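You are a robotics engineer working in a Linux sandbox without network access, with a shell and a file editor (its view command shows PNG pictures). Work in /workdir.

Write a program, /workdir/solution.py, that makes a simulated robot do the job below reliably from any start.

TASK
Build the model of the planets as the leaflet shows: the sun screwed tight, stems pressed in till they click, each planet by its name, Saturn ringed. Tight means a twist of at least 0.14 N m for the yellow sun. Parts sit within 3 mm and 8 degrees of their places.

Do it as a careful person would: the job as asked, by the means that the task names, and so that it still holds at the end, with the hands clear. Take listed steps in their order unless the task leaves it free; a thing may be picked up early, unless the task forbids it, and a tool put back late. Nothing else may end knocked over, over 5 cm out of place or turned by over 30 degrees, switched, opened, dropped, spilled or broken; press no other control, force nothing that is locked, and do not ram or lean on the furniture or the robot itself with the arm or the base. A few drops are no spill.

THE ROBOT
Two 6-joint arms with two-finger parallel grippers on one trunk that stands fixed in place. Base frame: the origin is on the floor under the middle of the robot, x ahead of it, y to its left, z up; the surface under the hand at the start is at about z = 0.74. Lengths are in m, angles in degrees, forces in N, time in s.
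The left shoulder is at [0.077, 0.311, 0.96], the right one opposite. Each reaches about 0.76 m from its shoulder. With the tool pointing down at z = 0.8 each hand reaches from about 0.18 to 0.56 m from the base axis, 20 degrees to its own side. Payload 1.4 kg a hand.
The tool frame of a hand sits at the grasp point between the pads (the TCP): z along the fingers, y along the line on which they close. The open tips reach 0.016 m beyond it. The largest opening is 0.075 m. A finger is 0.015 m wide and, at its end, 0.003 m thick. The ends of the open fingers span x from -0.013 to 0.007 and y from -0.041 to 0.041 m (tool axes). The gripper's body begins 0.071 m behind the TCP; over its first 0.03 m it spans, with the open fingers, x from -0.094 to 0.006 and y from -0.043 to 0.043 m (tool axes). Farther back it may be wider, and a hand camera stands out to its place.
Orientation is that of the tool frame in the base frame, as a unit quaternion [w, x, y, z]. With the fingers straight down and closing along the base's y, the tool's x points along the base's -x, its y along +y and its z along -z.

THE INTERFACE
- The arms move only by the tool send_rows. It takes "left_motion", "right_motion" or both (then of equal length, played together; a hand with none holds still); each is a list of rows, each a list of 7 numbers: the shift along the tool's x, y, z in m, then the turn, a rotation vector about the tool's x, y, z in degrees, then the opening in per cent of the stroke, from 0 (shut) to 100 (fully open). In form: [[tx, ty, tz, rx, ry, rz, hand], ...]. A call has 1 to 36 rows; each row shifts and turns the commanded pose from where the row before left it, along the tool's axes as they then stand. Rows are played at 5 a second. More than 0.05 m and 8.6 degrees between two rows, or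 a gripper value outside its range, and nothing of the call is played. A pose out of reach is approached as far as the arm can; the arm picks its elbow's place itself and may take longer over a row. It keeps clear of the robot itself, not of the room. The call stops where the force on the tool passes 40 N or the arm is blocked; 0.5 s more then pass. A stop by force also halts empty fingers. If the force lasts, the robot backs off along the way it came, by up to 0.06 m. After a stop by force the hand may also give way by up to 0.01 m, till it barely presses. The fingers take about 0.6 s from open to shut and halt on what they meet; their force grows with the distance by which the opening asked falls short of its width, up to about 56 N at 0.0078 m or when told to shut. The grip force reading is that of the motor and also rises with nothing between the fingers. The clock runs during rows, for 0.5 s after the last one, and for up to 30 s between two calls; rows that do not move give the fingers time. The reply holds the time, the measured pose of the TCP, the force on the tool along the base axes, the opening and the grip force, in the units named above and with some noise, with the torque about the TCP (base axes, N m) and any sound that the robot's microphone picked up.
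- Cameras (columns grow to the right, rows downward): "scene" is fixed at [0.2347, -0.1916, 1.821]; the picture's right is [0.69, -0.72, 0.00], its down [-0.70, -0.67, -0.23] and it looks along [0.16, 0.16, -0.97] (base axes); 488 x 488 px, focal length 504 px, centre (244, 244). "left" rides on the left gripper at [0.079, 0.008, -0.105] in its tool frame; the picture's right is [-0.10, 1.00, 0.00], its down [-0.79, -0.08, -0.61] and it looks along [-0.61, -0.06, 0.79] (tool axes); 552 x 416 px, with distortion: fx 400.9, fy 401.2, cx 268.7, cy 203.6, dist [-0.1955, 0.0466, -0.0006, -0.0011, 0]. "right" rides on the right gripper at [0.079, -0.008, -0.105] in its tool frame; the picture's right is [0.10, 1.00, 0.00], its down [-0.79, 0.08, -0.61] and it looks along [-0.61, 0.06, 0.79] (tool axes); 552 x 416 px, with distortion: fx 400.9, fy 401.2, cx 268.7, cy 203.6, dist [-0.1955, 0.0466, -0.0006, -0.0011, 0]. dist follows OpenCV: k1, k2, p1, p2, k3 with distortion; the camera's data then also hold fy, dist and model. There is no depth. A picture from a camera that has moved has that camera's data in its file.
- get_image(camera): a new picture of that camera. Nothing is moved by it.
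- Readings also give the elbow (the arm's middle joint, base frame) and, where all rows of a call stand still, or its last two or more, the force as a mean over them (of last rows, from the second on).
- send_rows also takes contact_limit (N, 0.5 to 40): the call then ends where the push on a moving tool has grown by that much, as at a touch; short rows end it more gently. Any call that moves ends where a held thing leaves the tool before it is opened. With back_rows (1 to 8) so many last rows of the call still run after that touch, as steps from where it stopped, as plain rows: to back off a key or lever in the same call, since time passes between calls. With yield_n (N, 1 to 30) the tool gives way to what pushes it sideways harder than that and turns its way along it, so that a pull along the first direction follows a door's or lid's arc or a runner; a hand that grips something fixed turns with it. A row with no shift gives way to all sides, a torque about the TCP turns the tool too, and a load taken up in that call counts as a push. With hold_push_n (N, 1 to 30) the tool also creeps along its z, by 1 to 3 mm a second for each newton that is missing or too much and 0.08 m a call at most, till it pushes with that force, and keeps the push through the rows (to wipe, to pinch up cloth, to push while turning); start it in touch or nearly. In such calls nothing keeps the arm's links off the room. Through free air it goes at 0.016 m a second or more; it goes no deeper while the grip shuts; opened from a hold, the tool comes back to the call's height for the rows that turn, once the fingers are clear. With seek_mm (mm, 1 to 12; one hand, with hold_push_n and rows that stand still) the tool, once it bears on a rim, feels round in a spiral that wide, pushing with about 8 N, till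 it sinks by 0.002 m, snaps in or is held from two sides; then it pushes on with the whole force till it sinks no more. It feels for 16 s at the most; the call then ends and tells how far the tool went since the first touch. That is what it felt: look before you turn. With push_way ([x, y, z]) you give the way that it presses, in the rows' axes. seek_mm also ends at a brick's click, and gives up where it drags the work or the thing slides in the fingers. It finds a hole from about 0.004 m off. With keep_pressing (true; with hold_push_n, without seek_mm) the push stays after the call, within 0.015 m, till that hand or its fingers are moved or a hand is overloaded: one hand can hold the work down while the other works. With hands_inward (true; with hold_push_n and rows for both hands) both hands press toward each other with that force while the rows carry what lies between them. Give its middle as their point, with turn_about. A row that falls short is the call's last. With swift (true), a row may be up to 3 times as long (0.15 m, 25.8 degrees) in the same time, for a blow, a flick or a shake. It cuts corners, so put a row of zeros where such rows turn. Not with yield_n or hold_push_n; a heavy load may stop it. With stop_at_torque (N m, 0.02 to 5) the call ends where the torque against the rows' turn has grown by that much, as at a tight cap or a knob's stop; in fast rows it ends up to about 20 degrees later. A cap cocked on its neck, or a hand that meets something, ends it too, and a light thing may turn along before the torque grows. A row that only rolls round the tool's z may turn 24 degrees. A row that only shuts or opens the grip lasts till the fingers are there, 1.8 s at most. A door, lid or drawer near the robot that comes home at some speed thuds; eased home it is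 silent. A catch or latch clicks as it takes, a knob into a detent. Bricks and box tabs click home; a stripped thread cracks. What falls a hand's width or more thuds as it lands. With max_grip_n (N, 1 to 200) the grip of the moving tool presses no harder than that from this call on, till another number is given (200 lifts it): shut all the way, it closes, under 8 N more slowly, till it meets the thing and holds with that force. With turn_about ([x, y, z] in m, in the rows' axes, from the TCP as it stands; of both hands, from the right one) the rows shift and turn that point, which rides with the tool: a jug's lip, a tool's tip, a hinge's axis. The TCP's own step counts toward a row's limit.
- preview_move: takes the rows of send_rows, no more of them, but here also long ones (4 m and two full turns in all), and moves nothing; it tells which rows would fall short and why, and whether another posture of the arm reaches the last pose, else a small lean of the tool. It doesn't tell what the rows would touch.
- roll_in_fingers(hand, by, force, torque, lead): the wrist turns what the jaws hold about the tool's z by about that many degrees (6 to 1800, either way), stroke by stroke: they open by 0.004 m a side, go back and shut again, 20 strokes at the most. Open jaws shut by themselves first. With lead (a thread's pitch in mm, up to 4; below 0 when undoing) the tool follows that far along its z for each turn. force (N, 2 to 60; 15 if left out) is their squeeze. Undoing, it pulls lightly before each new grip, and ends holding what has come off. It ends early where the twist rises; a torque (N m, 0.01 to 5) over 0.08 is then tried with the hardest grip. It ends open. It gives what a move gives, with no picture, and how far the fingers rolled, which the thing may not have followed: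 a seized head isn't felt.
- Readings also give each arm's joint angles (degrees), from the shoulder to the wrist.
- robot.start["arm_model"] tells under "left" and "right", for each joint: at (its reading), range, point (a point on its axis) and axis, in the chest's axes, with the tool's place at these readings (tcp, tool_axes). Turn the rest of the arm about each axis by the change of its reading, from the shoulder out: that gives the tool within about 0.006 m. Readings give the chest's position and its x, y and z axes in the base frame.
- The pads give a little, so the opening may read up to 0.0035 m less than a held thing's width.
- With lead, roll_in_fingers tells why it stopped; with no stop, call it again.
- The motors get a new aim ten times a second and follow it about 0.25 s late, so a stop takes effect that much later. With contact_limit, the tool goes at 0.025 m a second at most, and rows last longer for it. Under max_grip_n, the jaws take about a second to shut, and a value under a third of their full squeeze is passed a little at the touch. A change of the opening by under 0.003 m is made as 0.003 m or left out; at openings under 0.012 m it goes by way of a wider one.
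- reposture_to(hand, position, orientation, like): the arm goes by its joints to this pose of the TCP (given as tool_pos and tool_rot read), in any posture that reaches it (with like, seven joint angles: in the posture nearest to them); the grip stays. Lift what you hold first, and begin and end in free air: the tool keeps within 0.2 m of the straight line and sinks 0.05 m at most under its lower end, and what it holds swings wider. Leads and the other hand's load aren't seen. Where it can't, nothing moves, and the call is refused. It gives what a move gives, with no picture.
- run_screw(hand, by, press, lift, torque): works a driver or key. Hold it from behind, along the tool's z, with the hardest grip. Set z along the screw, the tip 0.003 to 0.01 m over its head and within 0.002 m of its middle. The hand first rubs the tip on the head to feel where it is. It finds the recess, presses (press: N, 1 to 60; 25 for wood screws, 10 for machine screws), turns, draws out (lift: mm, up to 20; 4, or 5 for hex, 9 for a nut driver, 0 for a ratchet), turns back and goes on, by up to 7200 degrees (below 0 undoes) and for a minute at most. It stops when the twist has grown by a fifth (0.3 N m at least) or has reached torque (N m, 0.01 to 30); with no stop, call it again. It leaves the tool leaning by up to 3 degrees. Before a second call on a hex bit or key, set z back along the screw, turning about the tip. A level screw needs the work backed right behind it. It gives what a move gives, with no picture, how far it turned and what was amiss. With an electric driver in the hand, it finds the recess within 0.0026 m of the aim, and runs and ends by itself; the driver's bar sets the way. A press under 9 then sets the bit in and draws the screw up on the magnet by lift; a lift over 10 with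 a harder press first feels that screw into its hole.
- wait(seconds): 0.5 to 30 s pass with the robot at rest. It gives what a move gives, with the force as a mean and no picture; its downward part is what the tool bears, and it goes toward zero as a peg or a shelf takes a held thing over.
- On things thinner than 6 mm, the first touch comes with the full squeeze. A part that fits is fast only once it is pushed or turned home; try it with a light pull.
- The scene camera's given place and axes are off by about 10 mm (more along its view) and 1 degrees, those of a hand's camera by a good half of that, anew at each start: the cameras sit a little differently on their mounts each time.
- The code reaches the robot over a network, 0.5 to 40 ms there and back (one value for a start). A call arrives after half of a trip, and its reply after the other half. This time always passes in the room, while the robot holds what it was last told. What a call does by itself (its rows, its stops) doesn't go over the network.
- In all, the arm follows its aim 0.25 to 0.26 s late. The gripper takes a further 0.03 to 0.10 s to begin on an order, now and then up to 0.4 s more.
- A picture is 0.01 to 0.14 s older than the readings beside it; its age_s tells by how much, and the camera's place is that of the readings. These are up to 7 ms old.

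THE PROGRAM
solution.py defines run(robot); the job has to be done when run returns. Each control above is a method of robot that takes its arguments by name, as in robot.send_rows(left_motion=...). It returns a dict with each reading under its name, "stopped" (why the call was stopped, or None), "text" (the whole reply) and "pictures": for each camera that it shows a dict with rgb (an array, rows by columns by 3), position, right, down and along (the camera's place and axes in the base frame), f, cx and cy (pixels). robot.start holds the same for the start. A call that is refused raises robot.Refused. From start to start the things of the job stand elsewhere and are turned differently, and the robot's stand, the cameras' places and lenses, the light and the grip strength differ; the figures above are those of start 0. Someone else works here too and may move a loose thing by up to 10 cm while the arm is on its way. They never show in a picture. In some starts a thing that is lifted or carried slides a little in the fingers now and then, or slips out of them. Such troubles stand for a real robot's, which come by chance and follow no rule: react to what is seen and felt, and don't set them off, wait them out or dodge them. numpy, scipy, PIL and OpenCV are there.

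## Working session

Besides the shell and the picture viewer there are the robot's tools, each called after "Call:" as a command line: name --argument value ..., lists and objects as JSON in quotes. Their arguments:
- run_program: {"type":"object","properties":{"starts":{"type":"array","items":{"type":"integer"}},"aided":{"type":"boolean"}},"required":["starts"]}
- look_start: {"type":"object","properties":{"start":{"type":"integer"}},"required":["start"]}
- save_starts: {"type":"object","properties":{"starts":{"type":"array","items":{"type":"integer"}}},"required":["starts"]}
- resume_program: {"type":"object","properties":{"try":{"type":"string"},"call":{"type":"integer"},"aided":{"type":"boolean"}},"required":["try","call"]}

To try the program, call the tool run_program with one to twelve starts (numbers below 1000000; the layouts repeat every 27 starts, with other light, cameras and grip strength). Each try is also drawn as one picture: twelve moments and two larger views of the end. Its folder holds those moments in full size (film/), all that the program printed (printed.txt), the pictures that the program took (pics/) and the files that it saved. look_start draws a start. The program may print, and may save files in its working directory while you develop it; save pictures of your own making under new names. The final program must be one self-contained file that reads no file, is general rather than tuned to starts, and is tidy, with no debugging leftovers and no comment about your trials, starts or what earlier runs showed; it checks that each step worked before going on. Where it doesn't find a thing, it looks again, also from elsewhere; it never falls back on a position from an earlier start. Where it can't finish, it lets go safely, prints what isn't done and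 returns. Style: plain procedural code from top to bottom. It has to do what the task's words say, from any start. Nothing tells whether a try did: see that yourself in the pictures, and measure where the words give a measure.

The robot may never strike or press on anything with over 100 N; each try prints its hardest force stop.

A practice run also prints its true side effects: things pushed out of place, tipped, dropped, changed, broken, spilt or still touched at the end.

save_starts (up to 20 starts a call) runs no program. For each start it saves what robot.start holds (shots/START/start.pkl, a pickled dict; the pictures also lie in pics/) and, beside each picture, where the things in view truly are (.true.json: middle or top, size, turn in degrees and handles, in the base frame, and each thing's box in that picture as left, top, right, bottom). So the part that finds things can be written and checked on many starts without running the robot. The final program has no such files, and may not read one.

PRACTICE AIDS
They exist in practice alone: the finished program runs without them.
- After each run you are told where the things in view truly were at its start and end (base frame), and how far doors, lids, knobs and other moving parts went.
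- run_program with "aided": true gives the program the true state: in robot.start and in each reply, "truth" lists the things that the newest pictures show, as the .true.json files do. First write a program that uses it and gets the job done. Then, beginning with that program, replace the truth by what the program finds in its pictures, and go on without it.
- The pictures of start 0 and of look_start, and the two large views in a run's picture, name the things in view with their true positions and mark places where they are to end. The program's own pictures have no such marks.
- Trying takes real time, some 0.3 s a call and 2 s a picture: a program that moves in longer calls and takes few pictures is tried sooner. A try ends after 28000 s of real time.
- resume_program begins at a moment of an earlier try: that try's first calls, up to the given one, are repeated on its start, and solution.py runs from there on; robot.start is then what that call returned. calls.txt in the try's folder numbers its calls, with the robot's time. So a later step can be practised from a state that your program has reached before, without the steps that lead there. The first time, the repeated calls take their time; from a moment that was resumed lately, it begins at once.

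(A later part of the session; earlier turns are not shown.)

```bash
cd /workdir/dev; cat m5_grip.py m6_drag.py
```

```text
# ------------------------------------------------------------ choosing a pose

PAD_MIDDLE = -0.003
STEEPEST = 54
HULL = np.vstack([BODY, CAMERA])


def room_maps(*without):
    """The relief, widened by three margins."""
    heights = relief(without)
    return [cv2.dilate(heights, disc(margin)) for margin in (0.002, 0.008, 0.016)]


def height_over(heights, points):
    return (points[:, 2] - heights[cells_of(points)]).min()


def clearances(tool, gaps, maps):
    """How far the hand could sink from this pose, with narrow margins and with wide ones."""
    tips, hull = place(tool, np.vstack([finger for gap in gaps for finger in fingers(gap)])), place(tool, HULL)
    return [min(height_over(maps[wide], tips), height_over(maps[wide + 1], hull) - 0.003) for wide in (0, 1)]


def best_pose(hand, tools, gaps, maps, target, liked_tilt=14):
    """The cost and the pose of the best of these tool poses that is in reach and touches nothing."""
    options = []
    for tool in tools:
        room = min(joint_room(hand, tool), joint_room(hand, shifted(tool, 0.03 * UP)))
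        if room < -8:
            continue
        narrow, wide = clearances(tool, gaps, maps)
        sight = np.linspace(place(tool, [0.079, 0, -0.105]), target, 40)[:-6]
        if narrow > 0:
            roll = wrap(heading_of(tool) - radial(hand, tool[:3, 3]))
            options.append((0.15 * abs(roll) + 12 * (wide < 0) + 12 * (height_over(maps[1], sight) < 0)
                            + 0.4 * abs(tilt_of(tool) - liked_tilt) + 0.5 * max(25 - room, 0), tool))
    for cost, tool in sorted(options, key=lambda option: option[0]):
        if reachable(hand, tool, 4) and reachable(hand, shifted(tool, 0.03 * UP), 2):
            return cost, tool
    return np.inf, None


def close_views(hand, point, headings):
    """Views of a point along each of these headings that is in reach, from as near as there is room."""
    maps = room_maps()
    for heading in headings:
        for distance in (0.16, 0.2, 0.25):
            tools = [viewpoint(point, heading, tilt, distance) for tilt in range(0, 41, 10)]
            tools = [tool for tool in tools if clearances(tool, [STROKE], maps)[1] > 0.008]
            tool = best_pose(hand, tools, [STROKE], maps, point, liked_tilt=0)[1]
            if tool is not None:
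                travel(hand, tool)
                yield look(hand)
                break


def all_round(hand, point, tilt, held):
    return [tool_pose(point, radial(hand, point) + roll, tilt, held) for roll in range(-110, 111, 10)]


def grip_of(part, tilt):
    """The height on the part at which the fingers take it, and that point in the tool frame."""
    if part.kind in STEM_BODY:
        return STEM_BODY[part.kind] - 0.009, np.array([PAD_MIDDLE, 0, 0.009])
    sink = 0.009 if part.kind == 'ring' else min(-part.shape.bottom - 0.0015, 0.013)
    beyond_middle = (sink - 0.008 * np.sin(np.radians(abs(tilt)))) / np.cos(np.radians(tilt))
    return 0.0, np.array([PAD_MIDDLE, 0, 0.016 - np.clip(beyond_middle, 0.003, 0.010)])


def gaps_for(part):
    """The fingers' gap when they hold this part, and when they pass it."""
    return 2 * part.shape.radius, min(2 * part.shape.radius + 0.014, STROKE)


def plan_transfer(part, seat, without=()):
    """The hand and the pose with which to take a standing part so that it can be set on `seat`.
    If the part leans, the fingers are to straighten it."""
    take_maps, set_maps = room_maps(part), room_maps(part, *without)
    for hand in sorted(HANDS, key=lambda hand: norm((part.frame[:3, 3] - shoulder(hand))[:2])):
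        plans = []
        for tilt in range(0, 46, 5):
            height, held = grip_of(part, tilt)
            here, there = place(part.frame, height * UP), seat + height * UP
            tools = [tool for tool in all_round(hand, here, tilt, held)
                     if abs(part.frame[:3, 2] @ level(heading_of(tool))) < 0.12]
            cost, tool = best_pose(hand, tools, gaps_for(part), take_maps, here)
            if tool is not None:
                cost += best_pose(hand, all_round(hand, there, tilt, held), gaps_for(part), set_maps, seat)[0]
                plans.append((cost, tool))
        cost, tool = min(plans, key=lambda plan: plan[0], default=(np.inf, None))
        if cost < np.inf:
            return hand, tool
    raise Failed(f'no hand can bring the {part.kind} part to its place')


# --------------------------------------------------------- taking and holding

def carry(hand):
    """Move the held part's pose along with the tool."""
    part, tool = S.held[hand], tool_now(hand)
    way = tool @ inverse(part.carrier)
    turn = np.kron(np.eye(2), way[:3, :3])
    part.frame, part.doubt, part.carrier = way @ part.frame, turn @ part.doubt @ turn.T, tool
    return part


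def play_in_fingers(hand, turn, shift):
    """The covariance of a slip: turns about the tool's axes and shifts along them."""
    axes = np.kron(np.eye(2), tool_now(hand)[:3, :3])
    return axes @ spread_of(turn, shift) @ axes.T


def check_hold(hand):
    part = carry(hand)
    if gap_now(hand) < 2 * part.shape.radius - 0.009:
        raise Failed(f'the {part.kind} part slipped out of the fingers')
    return part


def watch(hand):
    """A new view, from which the held part's pose in the fingers is brought up to date."""
    view, part = look(hand), check_hold(hand)
    slip = play_in_fingers(hand, (0.01, 0.1, 0.01), (0.001, 0.0003, 0.001)) + spread_of(0, (0, 0, 0.004))
    fit, slid = [refit(view, part, part.doubt + play) for play in (play_in_fingers(hand, 0.001, 0.0001), slip)]
    if fit is None or slid is not None and slid.quality > fit.quality + 0.12:
        fit = slid
    if fit is not None:
        part.frame, part.doubt = fit.frame, fit.doubt
    return view


def relax(hand):
    """Take back the push that the command has built up."""
    follow(hand, [reading(hand)], 0.01, rest=1)


def come_to(hand, part, tool, opening, heights):
    """Bring the open fingers down to `tool`, which is kept in its place on the part as
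    views on the way show it. Returns the pose that they came to."""
    offset, seen = tool[:3, 3] - middle_of(part), 0
    S.opening[hand] = opening
    travel(hand, shifted(tool, heights[0] * UP))
    for height in heights[1:] + (0,):
        seen += track(look(hand), part)
        if not seen:
            raise Failed(f'the {part.kind} part is not where it was')
        tool = pose(tool[:3, :3], middle_of(part) + offset)
        if not move(hand, shifted(tool, height * UP), 0.008):
            raise Failed(f'the hand was stopped on its way to the {part.kind} part')
        settle(hand, shifted(tool, height * UP), 0.001 if height == 0 else 0.002, 3)
    return tool


def take(hand, part, tool, gaps, force):
    """Come down on the part and shut the fingers on it. As their motion shakes the arm,
    it is put right once more when they are nearly there."""
    tool = come_to(hand, part, shifted(tool, -0.0015 * UP), gaps[1], (0.05, 0.02))
    grip(hand, gaps[0] + 0.005)
    settle(hand, tool, 0.0007, 4)
    grip(hand, 0, force)
    send(hand, [np.zeros(6)] * 2)
    if abs(gap_now(hand) + 0.001 - gaps[0]) > 0.004:
        raise Failed(f'the {part.kind} part was missed')
    part.state, part.carrier, part.tilt, S.held[hand] = 'held', tool_now(hand), tilt_of(tool), part
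    across = part.carrier[:3, 1]
    if part.kind in STEM_BODY and gaps[0] < 0.013:
        part.frame = turned(part.frame, (across @ part.frame[:3, 2]) * np.cross(across, part.frame[:3, 2]), middle_of(part))
    part.frame = shifted(part.frame, across * (across @ (part.carrier[:3, 3] - middle_of(part))))
    part.doubt = part.doubt + play_in_fingers(hand, 0.01, (0.0003, 0.0005, 0.0003))
    rise(hand, 0.04)


def let_go(hand):
    """Open the fingers just clear of the part."""
    part = carry(hand)
    part.state, part.seen_from, S.held[hand] = 'loose', None, None
    part.doubt = part.doubt + spread_of(0.02, 0.001)
    grip(hand, gap_now(hand) + 0.015)
    return part


def rise(hand, height):
    """Go straight up, as far as the reach allows."""
    tool = tool_now(hand)
    while height > 0.01 and not reachable(hand, shifted(tool, height * UP), 0.5):
        height -= 0.005
    return move(hand, shifted(tool, height * UP), 0.008)


# -------------------------------------------------------------------- fitting

# Places round a seat at which a part is tried: millimetres, and degrees from the camera's line of sight.
TRIES = [(0, 0), (0, 0), (1.5, 0), (1.5, 180), (1.5, 90), (1.5, 270), (3, 0), (3, 180),
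         (2.7, 45), (2.7, 135), (2.7, 225), (2.7, 315), (4.5, 0), (4.5, 180)]


def tool_over(hand, point, heading=None):
    """The tool pose that holds its part at this point, as upright as the camera's room allows."""
    part, tool = carry(hand), tool_now(hand)
    tool = axis_pose(point, UP) @ inverse(axis_pose(part.frame[:3, 3], part.frame[:3, 2])) @ tool
    tool = turned(tool, np.radians(max(tilt_of(tool) - STEEPEST, 0)) * tool[:3, 1], point)
    if heading is not None:
        tool = turned(tool, np.radians(heading - heading_of(tool)) * UP, point)
    return tool


def locate(view, target):
    """Bring the pose of the thing that is to take the held part up to date from this view."""
    seen = target.state == 'placed' and see_board(view)
    if seen:
        pin(target, target.spot)
    return track(view, target) or seen


def bring(hand, target, seat_height):
    """Carry the held part high over its seat on `target`, see that this is still there, and come nearer."""
    for _ in range(3):
        part, seat = check_hold(hand), target.frame[:3, 3] + seat_height * UP
        tools = [tool_over(hand, seat, radial(hand, seat) + roll) for roll in range(-110, 111, 10)]
        tool = best_pose(hand, tools, gaps_for(part), room_maps(target), seat + part.shape.bottom * UP)[1]
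        if tool is None:
            break
        height = max(TRAVEL_HEIGHT, relief().max() + tool[2, 3] - seat[2] - part.shape.bottom + 0.03)
        if target.state == 'placed':
            lookout = viewpoint(target.frame[:3, 3], heading_of(tool), 0, 0.3)
            travel(hand, raised(hand, lookout, height), height)
            if not see_board(watch(hand)):
                find_board(hand)
            pin(target, target.spot)
        if norm(target.frame[:3, 3] + seat_height * UP - seat) < 0.008:
            return travel(hand, shifted(tool, 0.045 * UP), height)
    raise Failed(f'the {S.held[hand].kind} part cannot be brought to its place')


def foot_of(part):
    return place(part.frame, part.shape.bottom * UP)


def miss_of(hand, target, height):
    """The way from the held part's foot to the point at this height over the target."""
    return target.frame[:3, 3] + height * UP - foot_of(carry(hand))


def at_ease(hand):
    """The command under which the tool stays where it is and presses on nothing."""
    return shifted(S.ease, reading(hand)[:3, 3])


def sight(hand, target):
    """Measure the held part and its target in a new view; False if it doesn't show the target."""
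    return locate(watch(hand), target)


def hover(hand, target, rim):
    """Bring the held part down, upright, till its foot is close over the rim of its seat."""
    seen = 0
    for height in (0.025, 0.011):
        seen += sight(hand, target)
        if not seen and height < 0.02:
            raise Failed(f'the place for the {S.held[hand].kind} part is not in sight')
        tool = tool_over(hand, target.frame[:3, 3] + (rim + height - S.held[hand].shape.bottom) * UP)
        follow(hand, [read_pose(hand, tool) @ inverse(reading(hand)) @ S.command[hand]], 0.005, rest=1)


def steer(hand, target, rim, offset=0):
    """Lower the foot to the rim in short steps, each of which centres it better, and note
    by how much the command leads the tool in free air."""
    leads, close = [], 0
    for step in range(24):
        if step % 3 == 0:
            sight(hand, target)
        miss = miss_of(hand, target, rim) + offset
        close += miss[2] > -0.0025
        if not close or not leads:
            leads.append(S.command[hand][:3, 3] - reading(hand)[:3, 3])
        if miss[2] > -0.0003 or close > 5:
            break
        wide = norm(miss[:2]) > 0.0007 - 0.3 * miss[2]
        nudge(hand, np.r_[np.clip(0.6 * miss[:2], -0.003, 0.003), 0 if wide else -0.002])
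    S.ease = pose(S.command[hand][:3, :3], np.mean(leads, 0))


def push(hand, base, force, sway=0.0):
    """From the command `base`, press the held part down with this force, and with
    a sideways force that circles and grows to `sway`."""
    foot = base[:3, 3] + foot_of(carry(hand)) - tool_now(hand)[:3, 3]
    steps = np.arange(34 if sway else 1)
    sideways = np.interp(steps, [0, 1, 29, 33], [0, 0.3 * sway, sway, 0])[:, None] * level(36 * steps)
    return follow(hand, [pushing(hand, base, side - force * UP, foot) for side in sideways],
                  0.014 if sway else 0.006, rest=1)


def has_sunk(hand, target, rim, depth, offset):
    sight(hand, target)
    miss = miss_of(hand, target, rim)
    return miss[2] > depth and norm((miss + offset / 2)[:2]) < 0.002 + norm(offset) / 2


def insert(hand, target, rim, depth):
    """Bring the held part's foot to this depth under the rim of its seat, trying round the seat if need be."""
    S.heard = ''
    hover(hand, target, rim)
    heading = heading_of(tool_now(hand))
    for distance, angle in TRIES:
        offset = 0.001 * distance * level(heading + angle)
        steer(hand, target, rim, offset)
        base = at_ease(hand)
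        if norm((miss_of(hand, target, rim) + offset)[:2]) < 0.002:
            for force, sway in ((4, 0), (5, 3)):
                push(hand, base, force, sway)
                if has_sunk(hand, target, rim, depth, offset):
                    return
        follow(hand, [at_ease(hand), shifted(base, 0.011 * UP)], 0.005, rest=1)
    raise Failed(f'the {S.held[hand].kind} part did not go into its place')


def ease_off(hand):
    follow(hand, [at_ease(hand)], 0.006, rest=1)


def seat_part(hand, target, rim, depth, pushes):
    """Press the held part on into its seat, with one of these pushes after the other, till it is this deep."""
    for force, sway in pushes:
        push(hand, at_ease(hand), force, sway)
        sight(hand, target)
        if miss_of(hand, target, rim)[2] > depth:
            break
    deep = miss_of(hand, target, rim)[2] > depth - 0.001
    ease_off(hand)
    if not deep:
        raise Failed(f'the {S.held[hand].kind} part did not go all the way into its place')


def press_home(hand):
    """Press the held part down, harder and harder, till it clicks; False if it doesn't."""
    for force in (4, 5):
        push(hand, at_ease(hand), force)
    base, foot = at_ease(hand), foot_of(carry(hand))
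    for force in range(8, 33, 3):
        if clicked() or not push(hand, base, force) or norm((foot_of(carry(hand)) - foot)[:2]) > 0.006:
            break
    follow(hand, [base], 0.006, rest=1)
    return clicked()


def clicked():
    return 'snap' in S.heard or 'click' in S.heard


# ------------------------------------------------- drawing the board into reach

TRAIL = 0.26


def board_points(posts, yaws, points):
    """Where these points of the board lie for each place of its post and each yaw."""
    along, across = level(yaws)[..., None, :2], level(yaws + 90)[..., None, :2]
    return posts[..., None, :] + (points[:, :1] - POST[0]) * along + points[:, 1:2] * across


def awkwardness(posts, yaws):
    """How badly the holes and the post lie for the two hands."""
    spots = board_points(posts, yaws, np.array(list(HOLES.values()) + [POST[:2]]))
    left, right = [norm(spots - shoulder(hand)[:2]) for hand in HANDS]
    excess = np.concatenate([left[..., :-1] - 0.51, right[..., :-1] - 0.52, 3 * (left[..., -1:] - 0.46),
                             2 * (0.285 - spots[..., :-1, 0]), 2 * (0.24 - spots[..., -1:, 0]),
                             0.24 - left, 0.24 - right], -1)
    return 100 * norm(np.maximum(excess, 0))


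def trailing_turn(strokes, yaws):
    """By how many degrees the board turns when its post is moved by this much."""
    return -np.degrees((strokes[..., :2] * level(yaws + 90)[..., :2]).sum(-1) / TRAIL)


def plan_drag():
    """The first stroke of the best way for the post, behind which the board trails;
    None where no way is worth it."""
    heights = ground()
    for part in S.parts:
        if part.state != 'placed':
            heights[cells_of(place(part.frame, part.shape.skin))] = CLUTTER_TOP
    free = np.float32(ndimage.distance_transform_edt(heights < TABLE + 0.002) * CELL)
    sides = np.linspace(-1, 1, 19)
    edge = BOARD_HALF * np.vstack([np.c_[sides, side + 0 * sides] for side in (-1, 1)]
                                  + [np.c_[side + 0 * sides, sides][2:-2:2] for side in (-1, 1)])
    strokes = np.vstack([length * level(np.arange(0, 360, 22.5)) for length in (0.045, 0.09)])
    posts, yaws = place(S.board, POST)[None, :2], np.array([bearing(S.board[:3, 0])])
    start_room = free[cells_of(board_points(posts, yaws, edge))].min()
    best, plan = awkwardness(posts, yaws)[0] - 1, None
    costs, firsts, visited = np.zeros(1), np.arange(len(strokes))[None], [-1]
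    for _ in range(8):
        steps = np.tile(strokes[:, :2] / 3, (len(posts), 1))
        posts, yaws, costs = [np.repeat(column, len(strokes), 0) for column in (posts, yaws, costs + 0.8)]
        for _ in range(3):
            posts, yaws = posts + steps, yaws + trailing_turn(steps, yaws)
            room = free[cells_of(board_points(posts, yaws, edge))].min(1)
            costs += 60 * np.maximum(min(start_room + 0.005, 0.02) - room, 0) + 20 * (room < min(start_room, 0.006))
        costs += 20 * (posts[:, 0] < 0.235) + 20 * (norm(np.abs(posts) - shoulder('left')[:2]) > 0.6)
        totals, firsts = costs + awkwardness(posts, yaws), firsts.ravel()
        if totals.min() < best:
            best, plan = totals.min(), strokes[firsts[totals.argmin()]]
        order = np.argsort(costs)
        cells, index = np.unique((np.round(np.c_[posts / 0.025, yaws / 7]) @ [1e6, 1e3, 1])[order], return_index=True)
        kept = order[index][~np.isin(cells, visited) & (costs[order[index]] + 0.8 < best)]
        kept, visited = kept[np.argsort(totals[kept])[:1200]], np.r_[visited, cells]
        if not len(kept):
            break
        posts, yaws, costs, firsts = posts[kept], yaws[kept], costs[kept], np.repeat(firsts[kept], len(strokes))
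    return plan


def drag_post(stroke):
    """Take the post, or the sun that is screwed to it, and move it by this stroke."""
    post = S.placed['post']
    handle, height, ahead, gaps = ((S.placed['sun'], 0, 0.004, (0.054, 0.072)) if 'sun' in S.placed
                                   else (post, 0.019, 0.011, (0.014, 0.04)))
    point, held, maps = place(handle.frame, height * UP), [PAD_MIDDLE, 0, ahead], room_maps(post, handle)
    plans = []
    for hand in HANDS:
        for tilt in range(0, 56, 5):
            tools = [tool for tool in all_round(hand, point, tilt, held)[7:-7]
                     if joint_room(hand, shifted(tool, 1.2 * stroke)) > 5
                     and clearances(shifted(tool, stroke), gaps[:1], maps)[0] > 0]
            cost, tool = best_pose(hand, tools, gaps, maps, point)
            plans.append((cost + 8 * (hand != S.hand), hand, tool))
    _, hand, tool = min(plans, key=lambda plan: plan[0])
    if tool is None:
        raise Failed('the board lies out of reach')
    use(hand)
    S.hand = hand
    come_to(hand, handle, tool, gaps[1], (0.04, 0.015))
    grip(hand, 0, 25)
    goal = tool_now(hand)[:3, 3] + stroke
    nudge(hand, stroke, 0.008)
    for _ in range(2):
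        nudge(hand, np.clip(goal - tool_now(hand)[:3, 3], -0.025, 0.025), 0.008)
    relax(hand)
    moved = (tool_now(hand)[:3, 3] - goal + stroke) * [1, 1, 0]
    turn = -(moved @ S.board[:3, 1]) / TRAIL
    set_board(shifted(turned(S.board, turn * UP, point), moved))
    grip(hand, gaps[1])
    rise(hand, 0.04)
    S.opening[hand] = STROKE
    chart(find_board(hand))


def bring_board_near():
    for _ in range(8):
        stroke = None if 'loose sun' in S.placed else plan_drag()
        if stroke is None:
            return
        drag_post(stroke)
```

```bash
cd /workdir/dev; cat m6_lying.py m7_build.py m8_begin.py
```

```text
# --------------------------------------------------------------- a lying stem

SLANTS = (-35, -32)


def tip_hold(tilt):
    """The point of the tool that holds the axis of a lying stem, with the fingertips just off the floor."""
    return np.array([PAD_MIDDLE + 0.00012 * tilt, 0, 0.0108 + 0.00007 * abs(tilt)])


def slant_pick(hand, point, heading, maps):
    """The pose that takes a lying stem at this point of its axis, leaning toward its foot; or None."""
    tools = [tool_pose(point, heading, tilt, tip_hold(tilt)) for tilt in SLANTS]
    return best_pose(hand, tools, (0.012, 0.026), maps, point, liked_tilt=SLANTS[0])[1]


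def clear_spots(hand, near, maps):
    """Places on the bare table, the best first, where a stem that lies across the arm's way
    can be taken from both ends."""
    free = ndimage.distance_transform_edt(maps[0] < TABLE + 0.002) * CELL
    spots = [shoulder(hand) * [1, 1, 0] + reach * level(angle) + (TABLE + 0.006) * UP
             for reach in np.arange(0.22, 0.43, 0.02) for angle in range(-70, 71, 5)]
    for spot in sorted(spots, key=lambda spot: 0.1 * norm(spot - near) - min(free[cells_of(spot)], 0.08)):
        if free[cells_of(spot)] > 0.04 and all(
                slant_pick(hand, spot, radial(hand, spot) + side, maps) is not None for side in (-90, 90)):
            yield spot


def put_down(hand, rolls):
    """Set what the hand holds gently on a clear place of the table, leaning as it was taken."""
    part, now, maps = carry(hand), tool_now(hand), room_maps()
    middle = middle_of(part)
    leaning = turned(now, np.radians(tilt_of(now) - part.tilt) * now[:3, 1], middle)
    lowest = place(leaning, np.vstack([place(inverse(now) @ part.frame, part.shape.skin), FINGER]))[:, 2].min()
    for spot, roll in ((spot, roll) for spot in clear_spots(hand, middle, maps) for roll in rolls):
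        tool = turned(leaning, np.radians(radial(hand, spot) + roll - heading_of(leaning)) * UP, middle)
        tool = shifted(tool, np.r_[(spot - middle)[:2], TABLE + 0.0005 - lowest])
        if reachable(hand, tool, 4) and clearances(tool, gaps_for(part), maps)[0] > -0.002:
            travel(hand, shifted(tool, 0.015 * UP))
            move(hand, tool, 0.004)
            settle(hand, tool, 0.0015, 3)
            let_go(hand)
            return rise(hand, 0.03)
    raise Failed('there is no clear place on the table')


def lying_grips(hand, stem):
    """The poses and widths with which to take a stem where it lies, the best first: across its body,
    or by a rim across a pin, end to end, or with the fingertips over the rim."""
    middle, maps, plans = middle_of(stem), room_maps(stem), []
    half, length = STEM_BODY[stem.kind] / 2, stem.shape.top - stem.shape.bottom
    ways = [(0, 0.012, shift, 0) for shift in (0, -0.006, 0.006, -0.012, 0.012)]
    ways += [(90, length, shift, 0) for shift in (0, 0.003, 0.005, -0.005, -0.008) if length < STROKE - 0.01]
    ways += [(0, 0.0055, shift, 0) for shift in (half + 0.011, -half - 0.018)]
    ways += [(0, 0.012, 0, lift) for lift in (0.003, 0.0055)]
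    for rank, (turn, width, shift, lift) in enumerate(ways):
        headings = bearing(stem.frame[:3, 2]) + turn + np.array([0, 180])
        tools = [tool_pose(middle + shift * level(heading) + lift * UP, heading, tilt, tip_hold(tilt))
                 for heading in headings for tilt in range(-10, 31, 10) if abs(tilt * shift) < 0.13]
        cost, tool = best_pose(hand, tools, (width, width + 0.01), maps, middle, liked_tilt=0)
        if tool is not None:
            plans.append((cost + 5 * rank, tool, width))
    return [plan[1:] for plan in sorted(plans, key=lambda plan: plan[0])]


def lay_out(hand, stem):
    """Move a lying stem to a clear place, across the arm's way."""
    grips = lying_grips(hand, stem)
    if not grips:
        raise Failed('the loose stem cannot be taken where it lies')
    tool, width = grips[S.setbacks % min(len(grips), 3)]
    take(hand, stem, tool, (width, width + 0.01), 20)
    across = np.copysign(90, wrap(heading_of(tool) - radial(hand, tool[:3, 3])))
    put_down(hand, [0] if width > 0.012 else [across, -across])
    forget(stem)
    return search(stem.kind)


def examine(hand, stem):
    """Measure a lying stem from its sides. True if its pins, of which the foot is the longer, can be told apart."""
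    middle, axis = middle_of(stem), stem.frame[:3, 2]
    guesses = [new_part(stem.kind, axis_pose(middle - STEM_BODY[stem.kind] / 2 * way, way), 0.05, 0.003)
               for way in (axis, -axis)]
    S.opening[hand] = STROKE
    views = list(close_views(hand, middle, bearing(axis) + np.array([60, 90, 120, -120, -90, -60])))
    forget(stem)
    worths = [sum(track(view, guess) * guess.quality for view in views) for guess in guesses]
    if max(worths) == 0:
        raise Failed('the loose stem is not where it was')
    vars(stem).update(vars(guesses[np.argmax(worths)]))
    S.parts.append(stem)
    return min(worths) < 0.9 * max(worths)


def take_lying(hand, stem):
    """Take a lying stem with the fingers leaning far toward its foot."""
    for _ in range(3):
        if examine(hand, stem) and floor_at(middle_of(stem)) == TABLE and lean_of(stem.frame) < 93:
            point = place(stem.frame, (STEM_BODY[stem.kind] - 0.009) * UP)
            tool = slant_pick(hand, point, bearing(stem.frame[:3, 2]), room_maps(stem))
            if tool is not None:
                return take(hand, stem, tool, gaps_for(stem), 200)
        stem = lay_out(hand, stem)
    raise Failed('the loose stem could not be taken')


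def empty_rack_hole(hand, kind, tilt):
    """The empty hole of this kind's rack that has the most room for a hand that leans so."""
    maps, plans = room_maps(), []
    for index in range(len(RACK_HOLES)):
        point = rack_hole(kind, index)[:3, 3]
        if all(part.state == 'held' or norm((middle_of(part) - point)[:2]) > 0.015 for part in S.parts):
            tools = all_round(hand, point + (STEM_BODY[kind] - 0.009) * UP, tilt, tip_hold(SLANTS[0]))
            plans.append((best_pose(hand, tools, (0.012, 0.026), maps, point)[0] + 3 * index, index))
    cost, index = min(plans, default=(np.inf, None))
    if cost == np.inf:
        raise Failed('there is no free hole in the racks')
    return new_part('rack hole', rack_hole(kind, index), 0.01, 0.003)


def put_in_rack(hand, hole):
    bring(hand, hole, 0)
    insert(hand, hole, 0, 0.003)
    seat_part(hand, hole, 0, 0.009, [(5, 0), (5, 2), (5, 3), (7, 3)])
    stem = let_go(hand)
    rise(hand, 0.035)
    stem.frame, stem.doubt, stem.state = axis_pose(hole.frame[:3, 3], UP), spread_of(0.03, 0.002), 'racked'


def stand_up(stem):
    """Stand a lying stem in its rack, from where it can be taken like the others."""
    hand = 'left'
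    use(hand)
    hole = empty_rack_hole(hand, stem.kind, STEEPEST)
    views = close_views(hand, hole.frame[:3, 3], radial(hand, hole.frame[:3, 3]) + np.array([-45, 45, 0]))
    if not sum(hole_is_empty(view, hole) for view in views):
        raise Failed('the rack is not where it was')
    take_lying(hand, stem)
    put_in_rack(hand, hole)


# ------------------------------------------------------------------- building

def next_part(kind):
    """A part of this kind that is yet to be built in."""
    parts = [part for state in ('racked', 'loose') for part in S.parts if (part.kind, part.state) == (kind, state)]
    return parts[0] if parts else search(kind)


def fetch(kind, target, seat_height):
    """Take a part of this kind and carry it to a place over its seat on `target`; returns the hand."""
    part = next_part(kind)
    if kind in STEM_BODY and part.state == 'loose':
        stand_up(part)
        part = next_part(kind)
    hand, tool = plan_transfer(part, target.frame[:3, 3] + seat_height * UP, [target])
    use(hand)
    take(hand, part, tool, gaps_for(part), 20 if kind == 'ring' else 200)
    watch(hand)
    bring(hand, target, seat_height)
    return hand


def shows(view, part):
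    """Whether this view shows the part in its place on the board."""
    if not see_board(view):
        return False
    probe = new_part(part.kind, part.frame, 0.03, 0.0015, 'placed')
    return track(view, probe) and norm((probe.frame - part.frame)[:3, 3]) < 0.003 and lean_of(probe.frame) < 7


def confirm(hand, name, views=()):
    """Check in these views, or else in close ones, that this part is in its place; forget it if it isn't."""
    part = S.placed[name]
    headings = radial(hand, middle_of(part)) + np.array([0, 50, -50, 95, -95])
    if not any(shows(view, part) for view in chain(views, close_views(hand, middle_of(part), headings))):
        forget(S.placed.pop(name))
        raise Failed(f'{name} is not in its place')


def leave(hand, name, spot):
    """Let go of the held part at this spot of the board, lift the hand and check that the part stays."""
    S.placed[name] = pin(let_go(hand), spot)
    rise(hand, 0.035)
    confirm(hand, name, [look(hand)])


def set_stem(name, kind):
    target = pin(new_part('hole', np.eye(4)), hole(name))
    hand = fetch(kind, target, 0)
    insert(hand, target, 0, 0.003)
    if not press_home(hand):
        raise Failed(f'the stem for {name} did not click')
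    leave(hand, name + ' stem', hole(name))


def set_planet(name):
    stem = S.placed[name + ' stem']
    seat = STEM_BODY[stem.kind] - SHAPES[name].bottom
    hand = fetch(name, stem, seat)
    insert(hand, stem, stem.shape.top, 0.003)
    seat_part(hand, stem, stem.shape.top, 0.0065, [(8, 0), (8, 2), (12, 0), (16, 0)])
    leave(hand, name, stem.spot + seat * UP)


def set_ring():
    saturn = S.placed['Saturn']
    hand = fetch('ring', saturn, 0.002)
    hover(hand, saturn, 0.008)
    steer(hand, saturn, 0.006)
    seat_part(hand, saturn, 0, -0.0015, [(2.5, 0), (3, 1.5), (4, 2)])
    leave(hand, 'ring', saturn.spot + 0.002 * UP)


def set_sun():
    post = S.placed['post']
    hand = fetch('sun', post, SUN_LOOSE)
    insert(hand, post, post.shape.top, 0.0021)
    seat_part(hand, post, post.shape.top, 0.0028, [(5, 0), (5, 2)])
    leave(hand, 'loose sun', POST + SUN_LOOSE * UP)


# ----------------------------------------------------------- screwing the sun

def round_sun(hand, sun, roll):
    """The pose of the upright hand round the sun."""
    centre = sun.frame[:3, 3]
    return tool_pose(centre, radial(hand, centre) + roll, 0, (PAD_MIDDLE, 0, 0.004))


def roll_round(hand, sun, first, last, rest=0):
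    """Roll the hand about the sun's axis; returns the torque against a clockwise turn."""
    rolls = np.linspace(first, last, 2 + int(abs(last - first) / 6.5))
    if not follow_on(hand, [read_pose(hand, round_sun(hand, sun, roll)) for roll in rolls], rest):
        raise Failed('the hand was stopped at the sun')
    return S.reply[hand + '_ft_torque'][2]


def measure_sun(hand, sun):
    """Bring the sun's height on its post up to date from a new view."""
    view = look(hand)
    probe = new_part('sun', sun.frame, 0.01, 0.003, 'placed')
    before = sun.frame[:3, 3]
    if see_board(view) and track(view, probe):
        height = place(inverse(S.board), probe.frame[:3, 3])[2]
        pin(sun, POST + np.clip(height, SUN_TIGHT, SUN_LOOSE) * UP)
    if norm(sun.frame[:3, 3] - before) > 0.008:
        raise Failed('the sun is not where it was')


def take_sun(hand, sun, first, last, force):
    """Roll the open hand back from `first` to `last` and shut it on the sun, pressing a little."""
    roll_round(hand, sun, first, last, 1)
    measure_sun(hand, sun)
    settle(hand, round_sun(hand, sun, last), 0.001, 3)
    grip(hand, 0, force)
    if abs(gap_now(hand) - 2 * sun.shape.radius) > 0.005:
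        raise Failed('the sun was missed')
    nudge(hand, -0.002 * UP)


def release_sun(hand):
    relax(hand)
    grip(hand, 0.072)


def turn_sun(hand, sun, first, last, step, limit):
    """Turn the held sun step by step till the torque passes the limit. Returns the last roll and the torques."""
    roll, torques = first, []
    while abs(last - roll) > 0.5 and max(torques, default=0) < limit:
        start, roll = roll, roll + np.clip(last - roll, -step, step)
        torques.append(roll_round(hand, sun, start, roll, 2 * (step < 5)))
    release_sun(hand)
    return roll, torques


def screw_sun():
    """Run the sun down in a grip that slips at its seat, then tighten it to twice the torque asked."""
    fresh = 'loose sun' not in S.placed
    if fresh:
        set_sun()
    sun = S.placed['loose sun']
    hand = max(HANDS, key=lambda hand: min(joint_room(hand, round_sun(hand, sun, roll)) for roll in (-60, 0, 60)))
    use(hand)
    if not fresh:
        confirm(hand, 'loose sun')
    come_to(hand, sun, round_sun(hand, sun, 0), 0.072, (0.05, 0.02))
    pin(sun, sun.spot)
    roll, running = 0, [0.07] * 3
    for _ in range(22):
        take_sun(hand, sun, roll, 105, 8)
        free = np.median(running)
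        roll, torques = turn_sun(hand, sun, 105, -105, 30, free + 0.12)
        running += torques
        if torques[-1] < free + 0.12:
            continue
        start = max(roll, -40)
        take_sun(hand, sun, roll, start, 25)
        if sun.spot[2] > SUN_TIGHT + 0.003:
            roll = turn_sun(hand, sun, start, 105, 210, np.inf)[0]
            continue
        roll, torques = turn_sun(hand, sun, start, start - 45, 1.2, free + 0.28)
        if torques[-1] >= free + 0.28:
            rise(hand, 0.05)
            S.placed['sun'] = pin(S.placed.pop('loose sun'), POST + SUN_TIGHT * UP)
            return
    raise Failed('the sun did not come tight')


# -------------------------------------------------------------------- the job

def begin(robot):
    S.robot, S.reply, S.heard = robot, robot.start, ''
    S.command = {hand: reading(hand) for hand in HANDS}
    S.opening = {hand: STROKE for hand in HANDS}
    S.held = {hand: None for hand in HANDS}
    S.errors = {hand: np.zeros(len(ERROR_SPREAD)) for hand in HANDS}
    S.mount, S.cast = {}, {}
    for hand in HANDS:
        picture = robot.start['pictures'][hand]
        u, _, v = np.linalg.svd(np.array([picture['right'], picture['down'], picture['along']]).T)
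        S.mount[hand] = inverse(reading(hand)) @ pose(u @ v, picture['position'])
    S.views, S.sightings, S.fingertips, S.epoch = [], [], {}, 0
    S.board, S.tray = flat_pose(0.46, 0.07, 0), None
    S.placed = {'post': pin(new_part('post', np.eye(4)), POST)}
    S.parts, S.last_seen, S.setbacks, S.hand = [], {}, 0, 'left'


def take_stock():
    """Find the board and the parts that are not built in, and map the table. The first time,
    the hands are calibrated on the way."""
    for part in [part for part in S.parts if part.state != 'placed']:
        forget(part)
    S.bare, S.low, S.tray = np.zeros(GRID.shape[:2], bool), np.zeros(GRID.shape[:2], bool), None
    views = {}
    for hand in ('right', 'left'):
        S.opening[hand] = STROKE
        if hand in S.fingertips:
            use(hand)
            S.views.append(find_board(hand))
        else:
            calibrate(hand)
        views[hand] = list(survey(hand))
        S.views += views[hand]
        if hand == 'right':
            park(hand)
    S.parts = [pin(S.placed['post'], POST)] + [part for part in S.parts if part.kind != 'post']
    close = find_tray(views['left'])
    for kind in ['sun', 'ring', *ROWS, *HOLES]:
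        for _ in range(still_needed(kind)):
            if kind in HOLES:
                adopt(views['right'], kind)
            elif kind in ROWS or not adopt(close, kind):
                adopt(close + views['left'], kind)
    for view in S.views + close:
        chart(view)
    S.views.clear()
    for kind in ['sun', 'ring', *ROWS, *HOLES]:
        for _ in range(still_needed(kind)):
            search(kind)


def set_aside(hand):
    """Put what the hand holds where it can be taken again: a stem in its rack, else on the table."""
    part = S.held[hand]
    if part.kind in STEM_BODY and lean_of(part.frame) < 20:
        try:
            return put_in_rack(hand, empty_rack_hole(hand, part.kind, tilt_of(tool_now(hand))))
        except Failed:
            rise(hand, 0.04)
    put_down(hand, [0, 90, -90])


def free_hands():
    """Lift the hands clear, and empty them."""
    for hand in HANDS:
        relax(hand)
        if S.held[hand] is not None and gap_now(hand) < 0.003:
            let_go(hand)
        if S.held[hand] is None:
            grip(hand, max(S.opening[hand], gap_now(hand) + 0.012))
        rise(hand, 0.04 * (tool_now(hand)[2, 3] < 0.88))
        if S.held[hand] is not None:
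            set_aside(hand)


def persist(step, *arguments):
    """Do a step; after a setback, look at everything anew and try again."""
    for attempt in range(5):
        try:
            if attempt:
                free_hands()
                if step is not take_stock:
                    take_stock()
                if step not in (take_stock, bring_board_near):
                    bring_board_near()
            return step(*arguments)
        except (Failed, S.robot.Refused) as setback:
            S.setbacks += 1
            print('Setback:', setback)
    raise Failed('a step failed five times')


def steps():
    """The leaflet's steps in their order: what each one places, and how."""
    yield 'sun', screw_sun
    for kind, names in ROWS.items():
        for name in names:
            yield name + ' stem', set_stem, name, kind
    for name in ROWS['long']:
        yield name, set_planet, name
    yield 'ring', set_ring
    for name in ROWS['short']:
        yield name, set_planet, name


def inspect():
    """Look the model over once more; parts that are not in their places are forgotten."""
    hand = 'right'
    use(hand)
    S.opening[hand] = STROKE
    views = list(views_of(hand, S.board[:3, 3], [(0, 15, 0.3), (45, 15, 0.28), (-45, 15, 0.28)]))
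    for name in ('ring', *HOLES):
        if name in S.placed:
            confirm(hand, name, views)


def run(robot):
    begin(robot)
    try:
        persist(take_stock)
        persist(bring_board_near)
        for _ in range(3):
            for name, *step in steps():
                if name not in S.placed:
                    persist(*step)
            persist(inspect)
            if all(name in S.placed for name, *_ in steps()):
                break
    except Failed as trouble:
        print('Giving up:', trouble)
    try:
        free_hands()
        for hand in HANDS:
            park(hand)
    except (Failed, robot.Refused) as trouble:
        print('The hands could not be cleared:', trouble)
    missing = [name for name, *_ in steps() if name not in S.placed]
    print('Not done: ' + ', '.join(missing) if missing else 'The model is built.')
```

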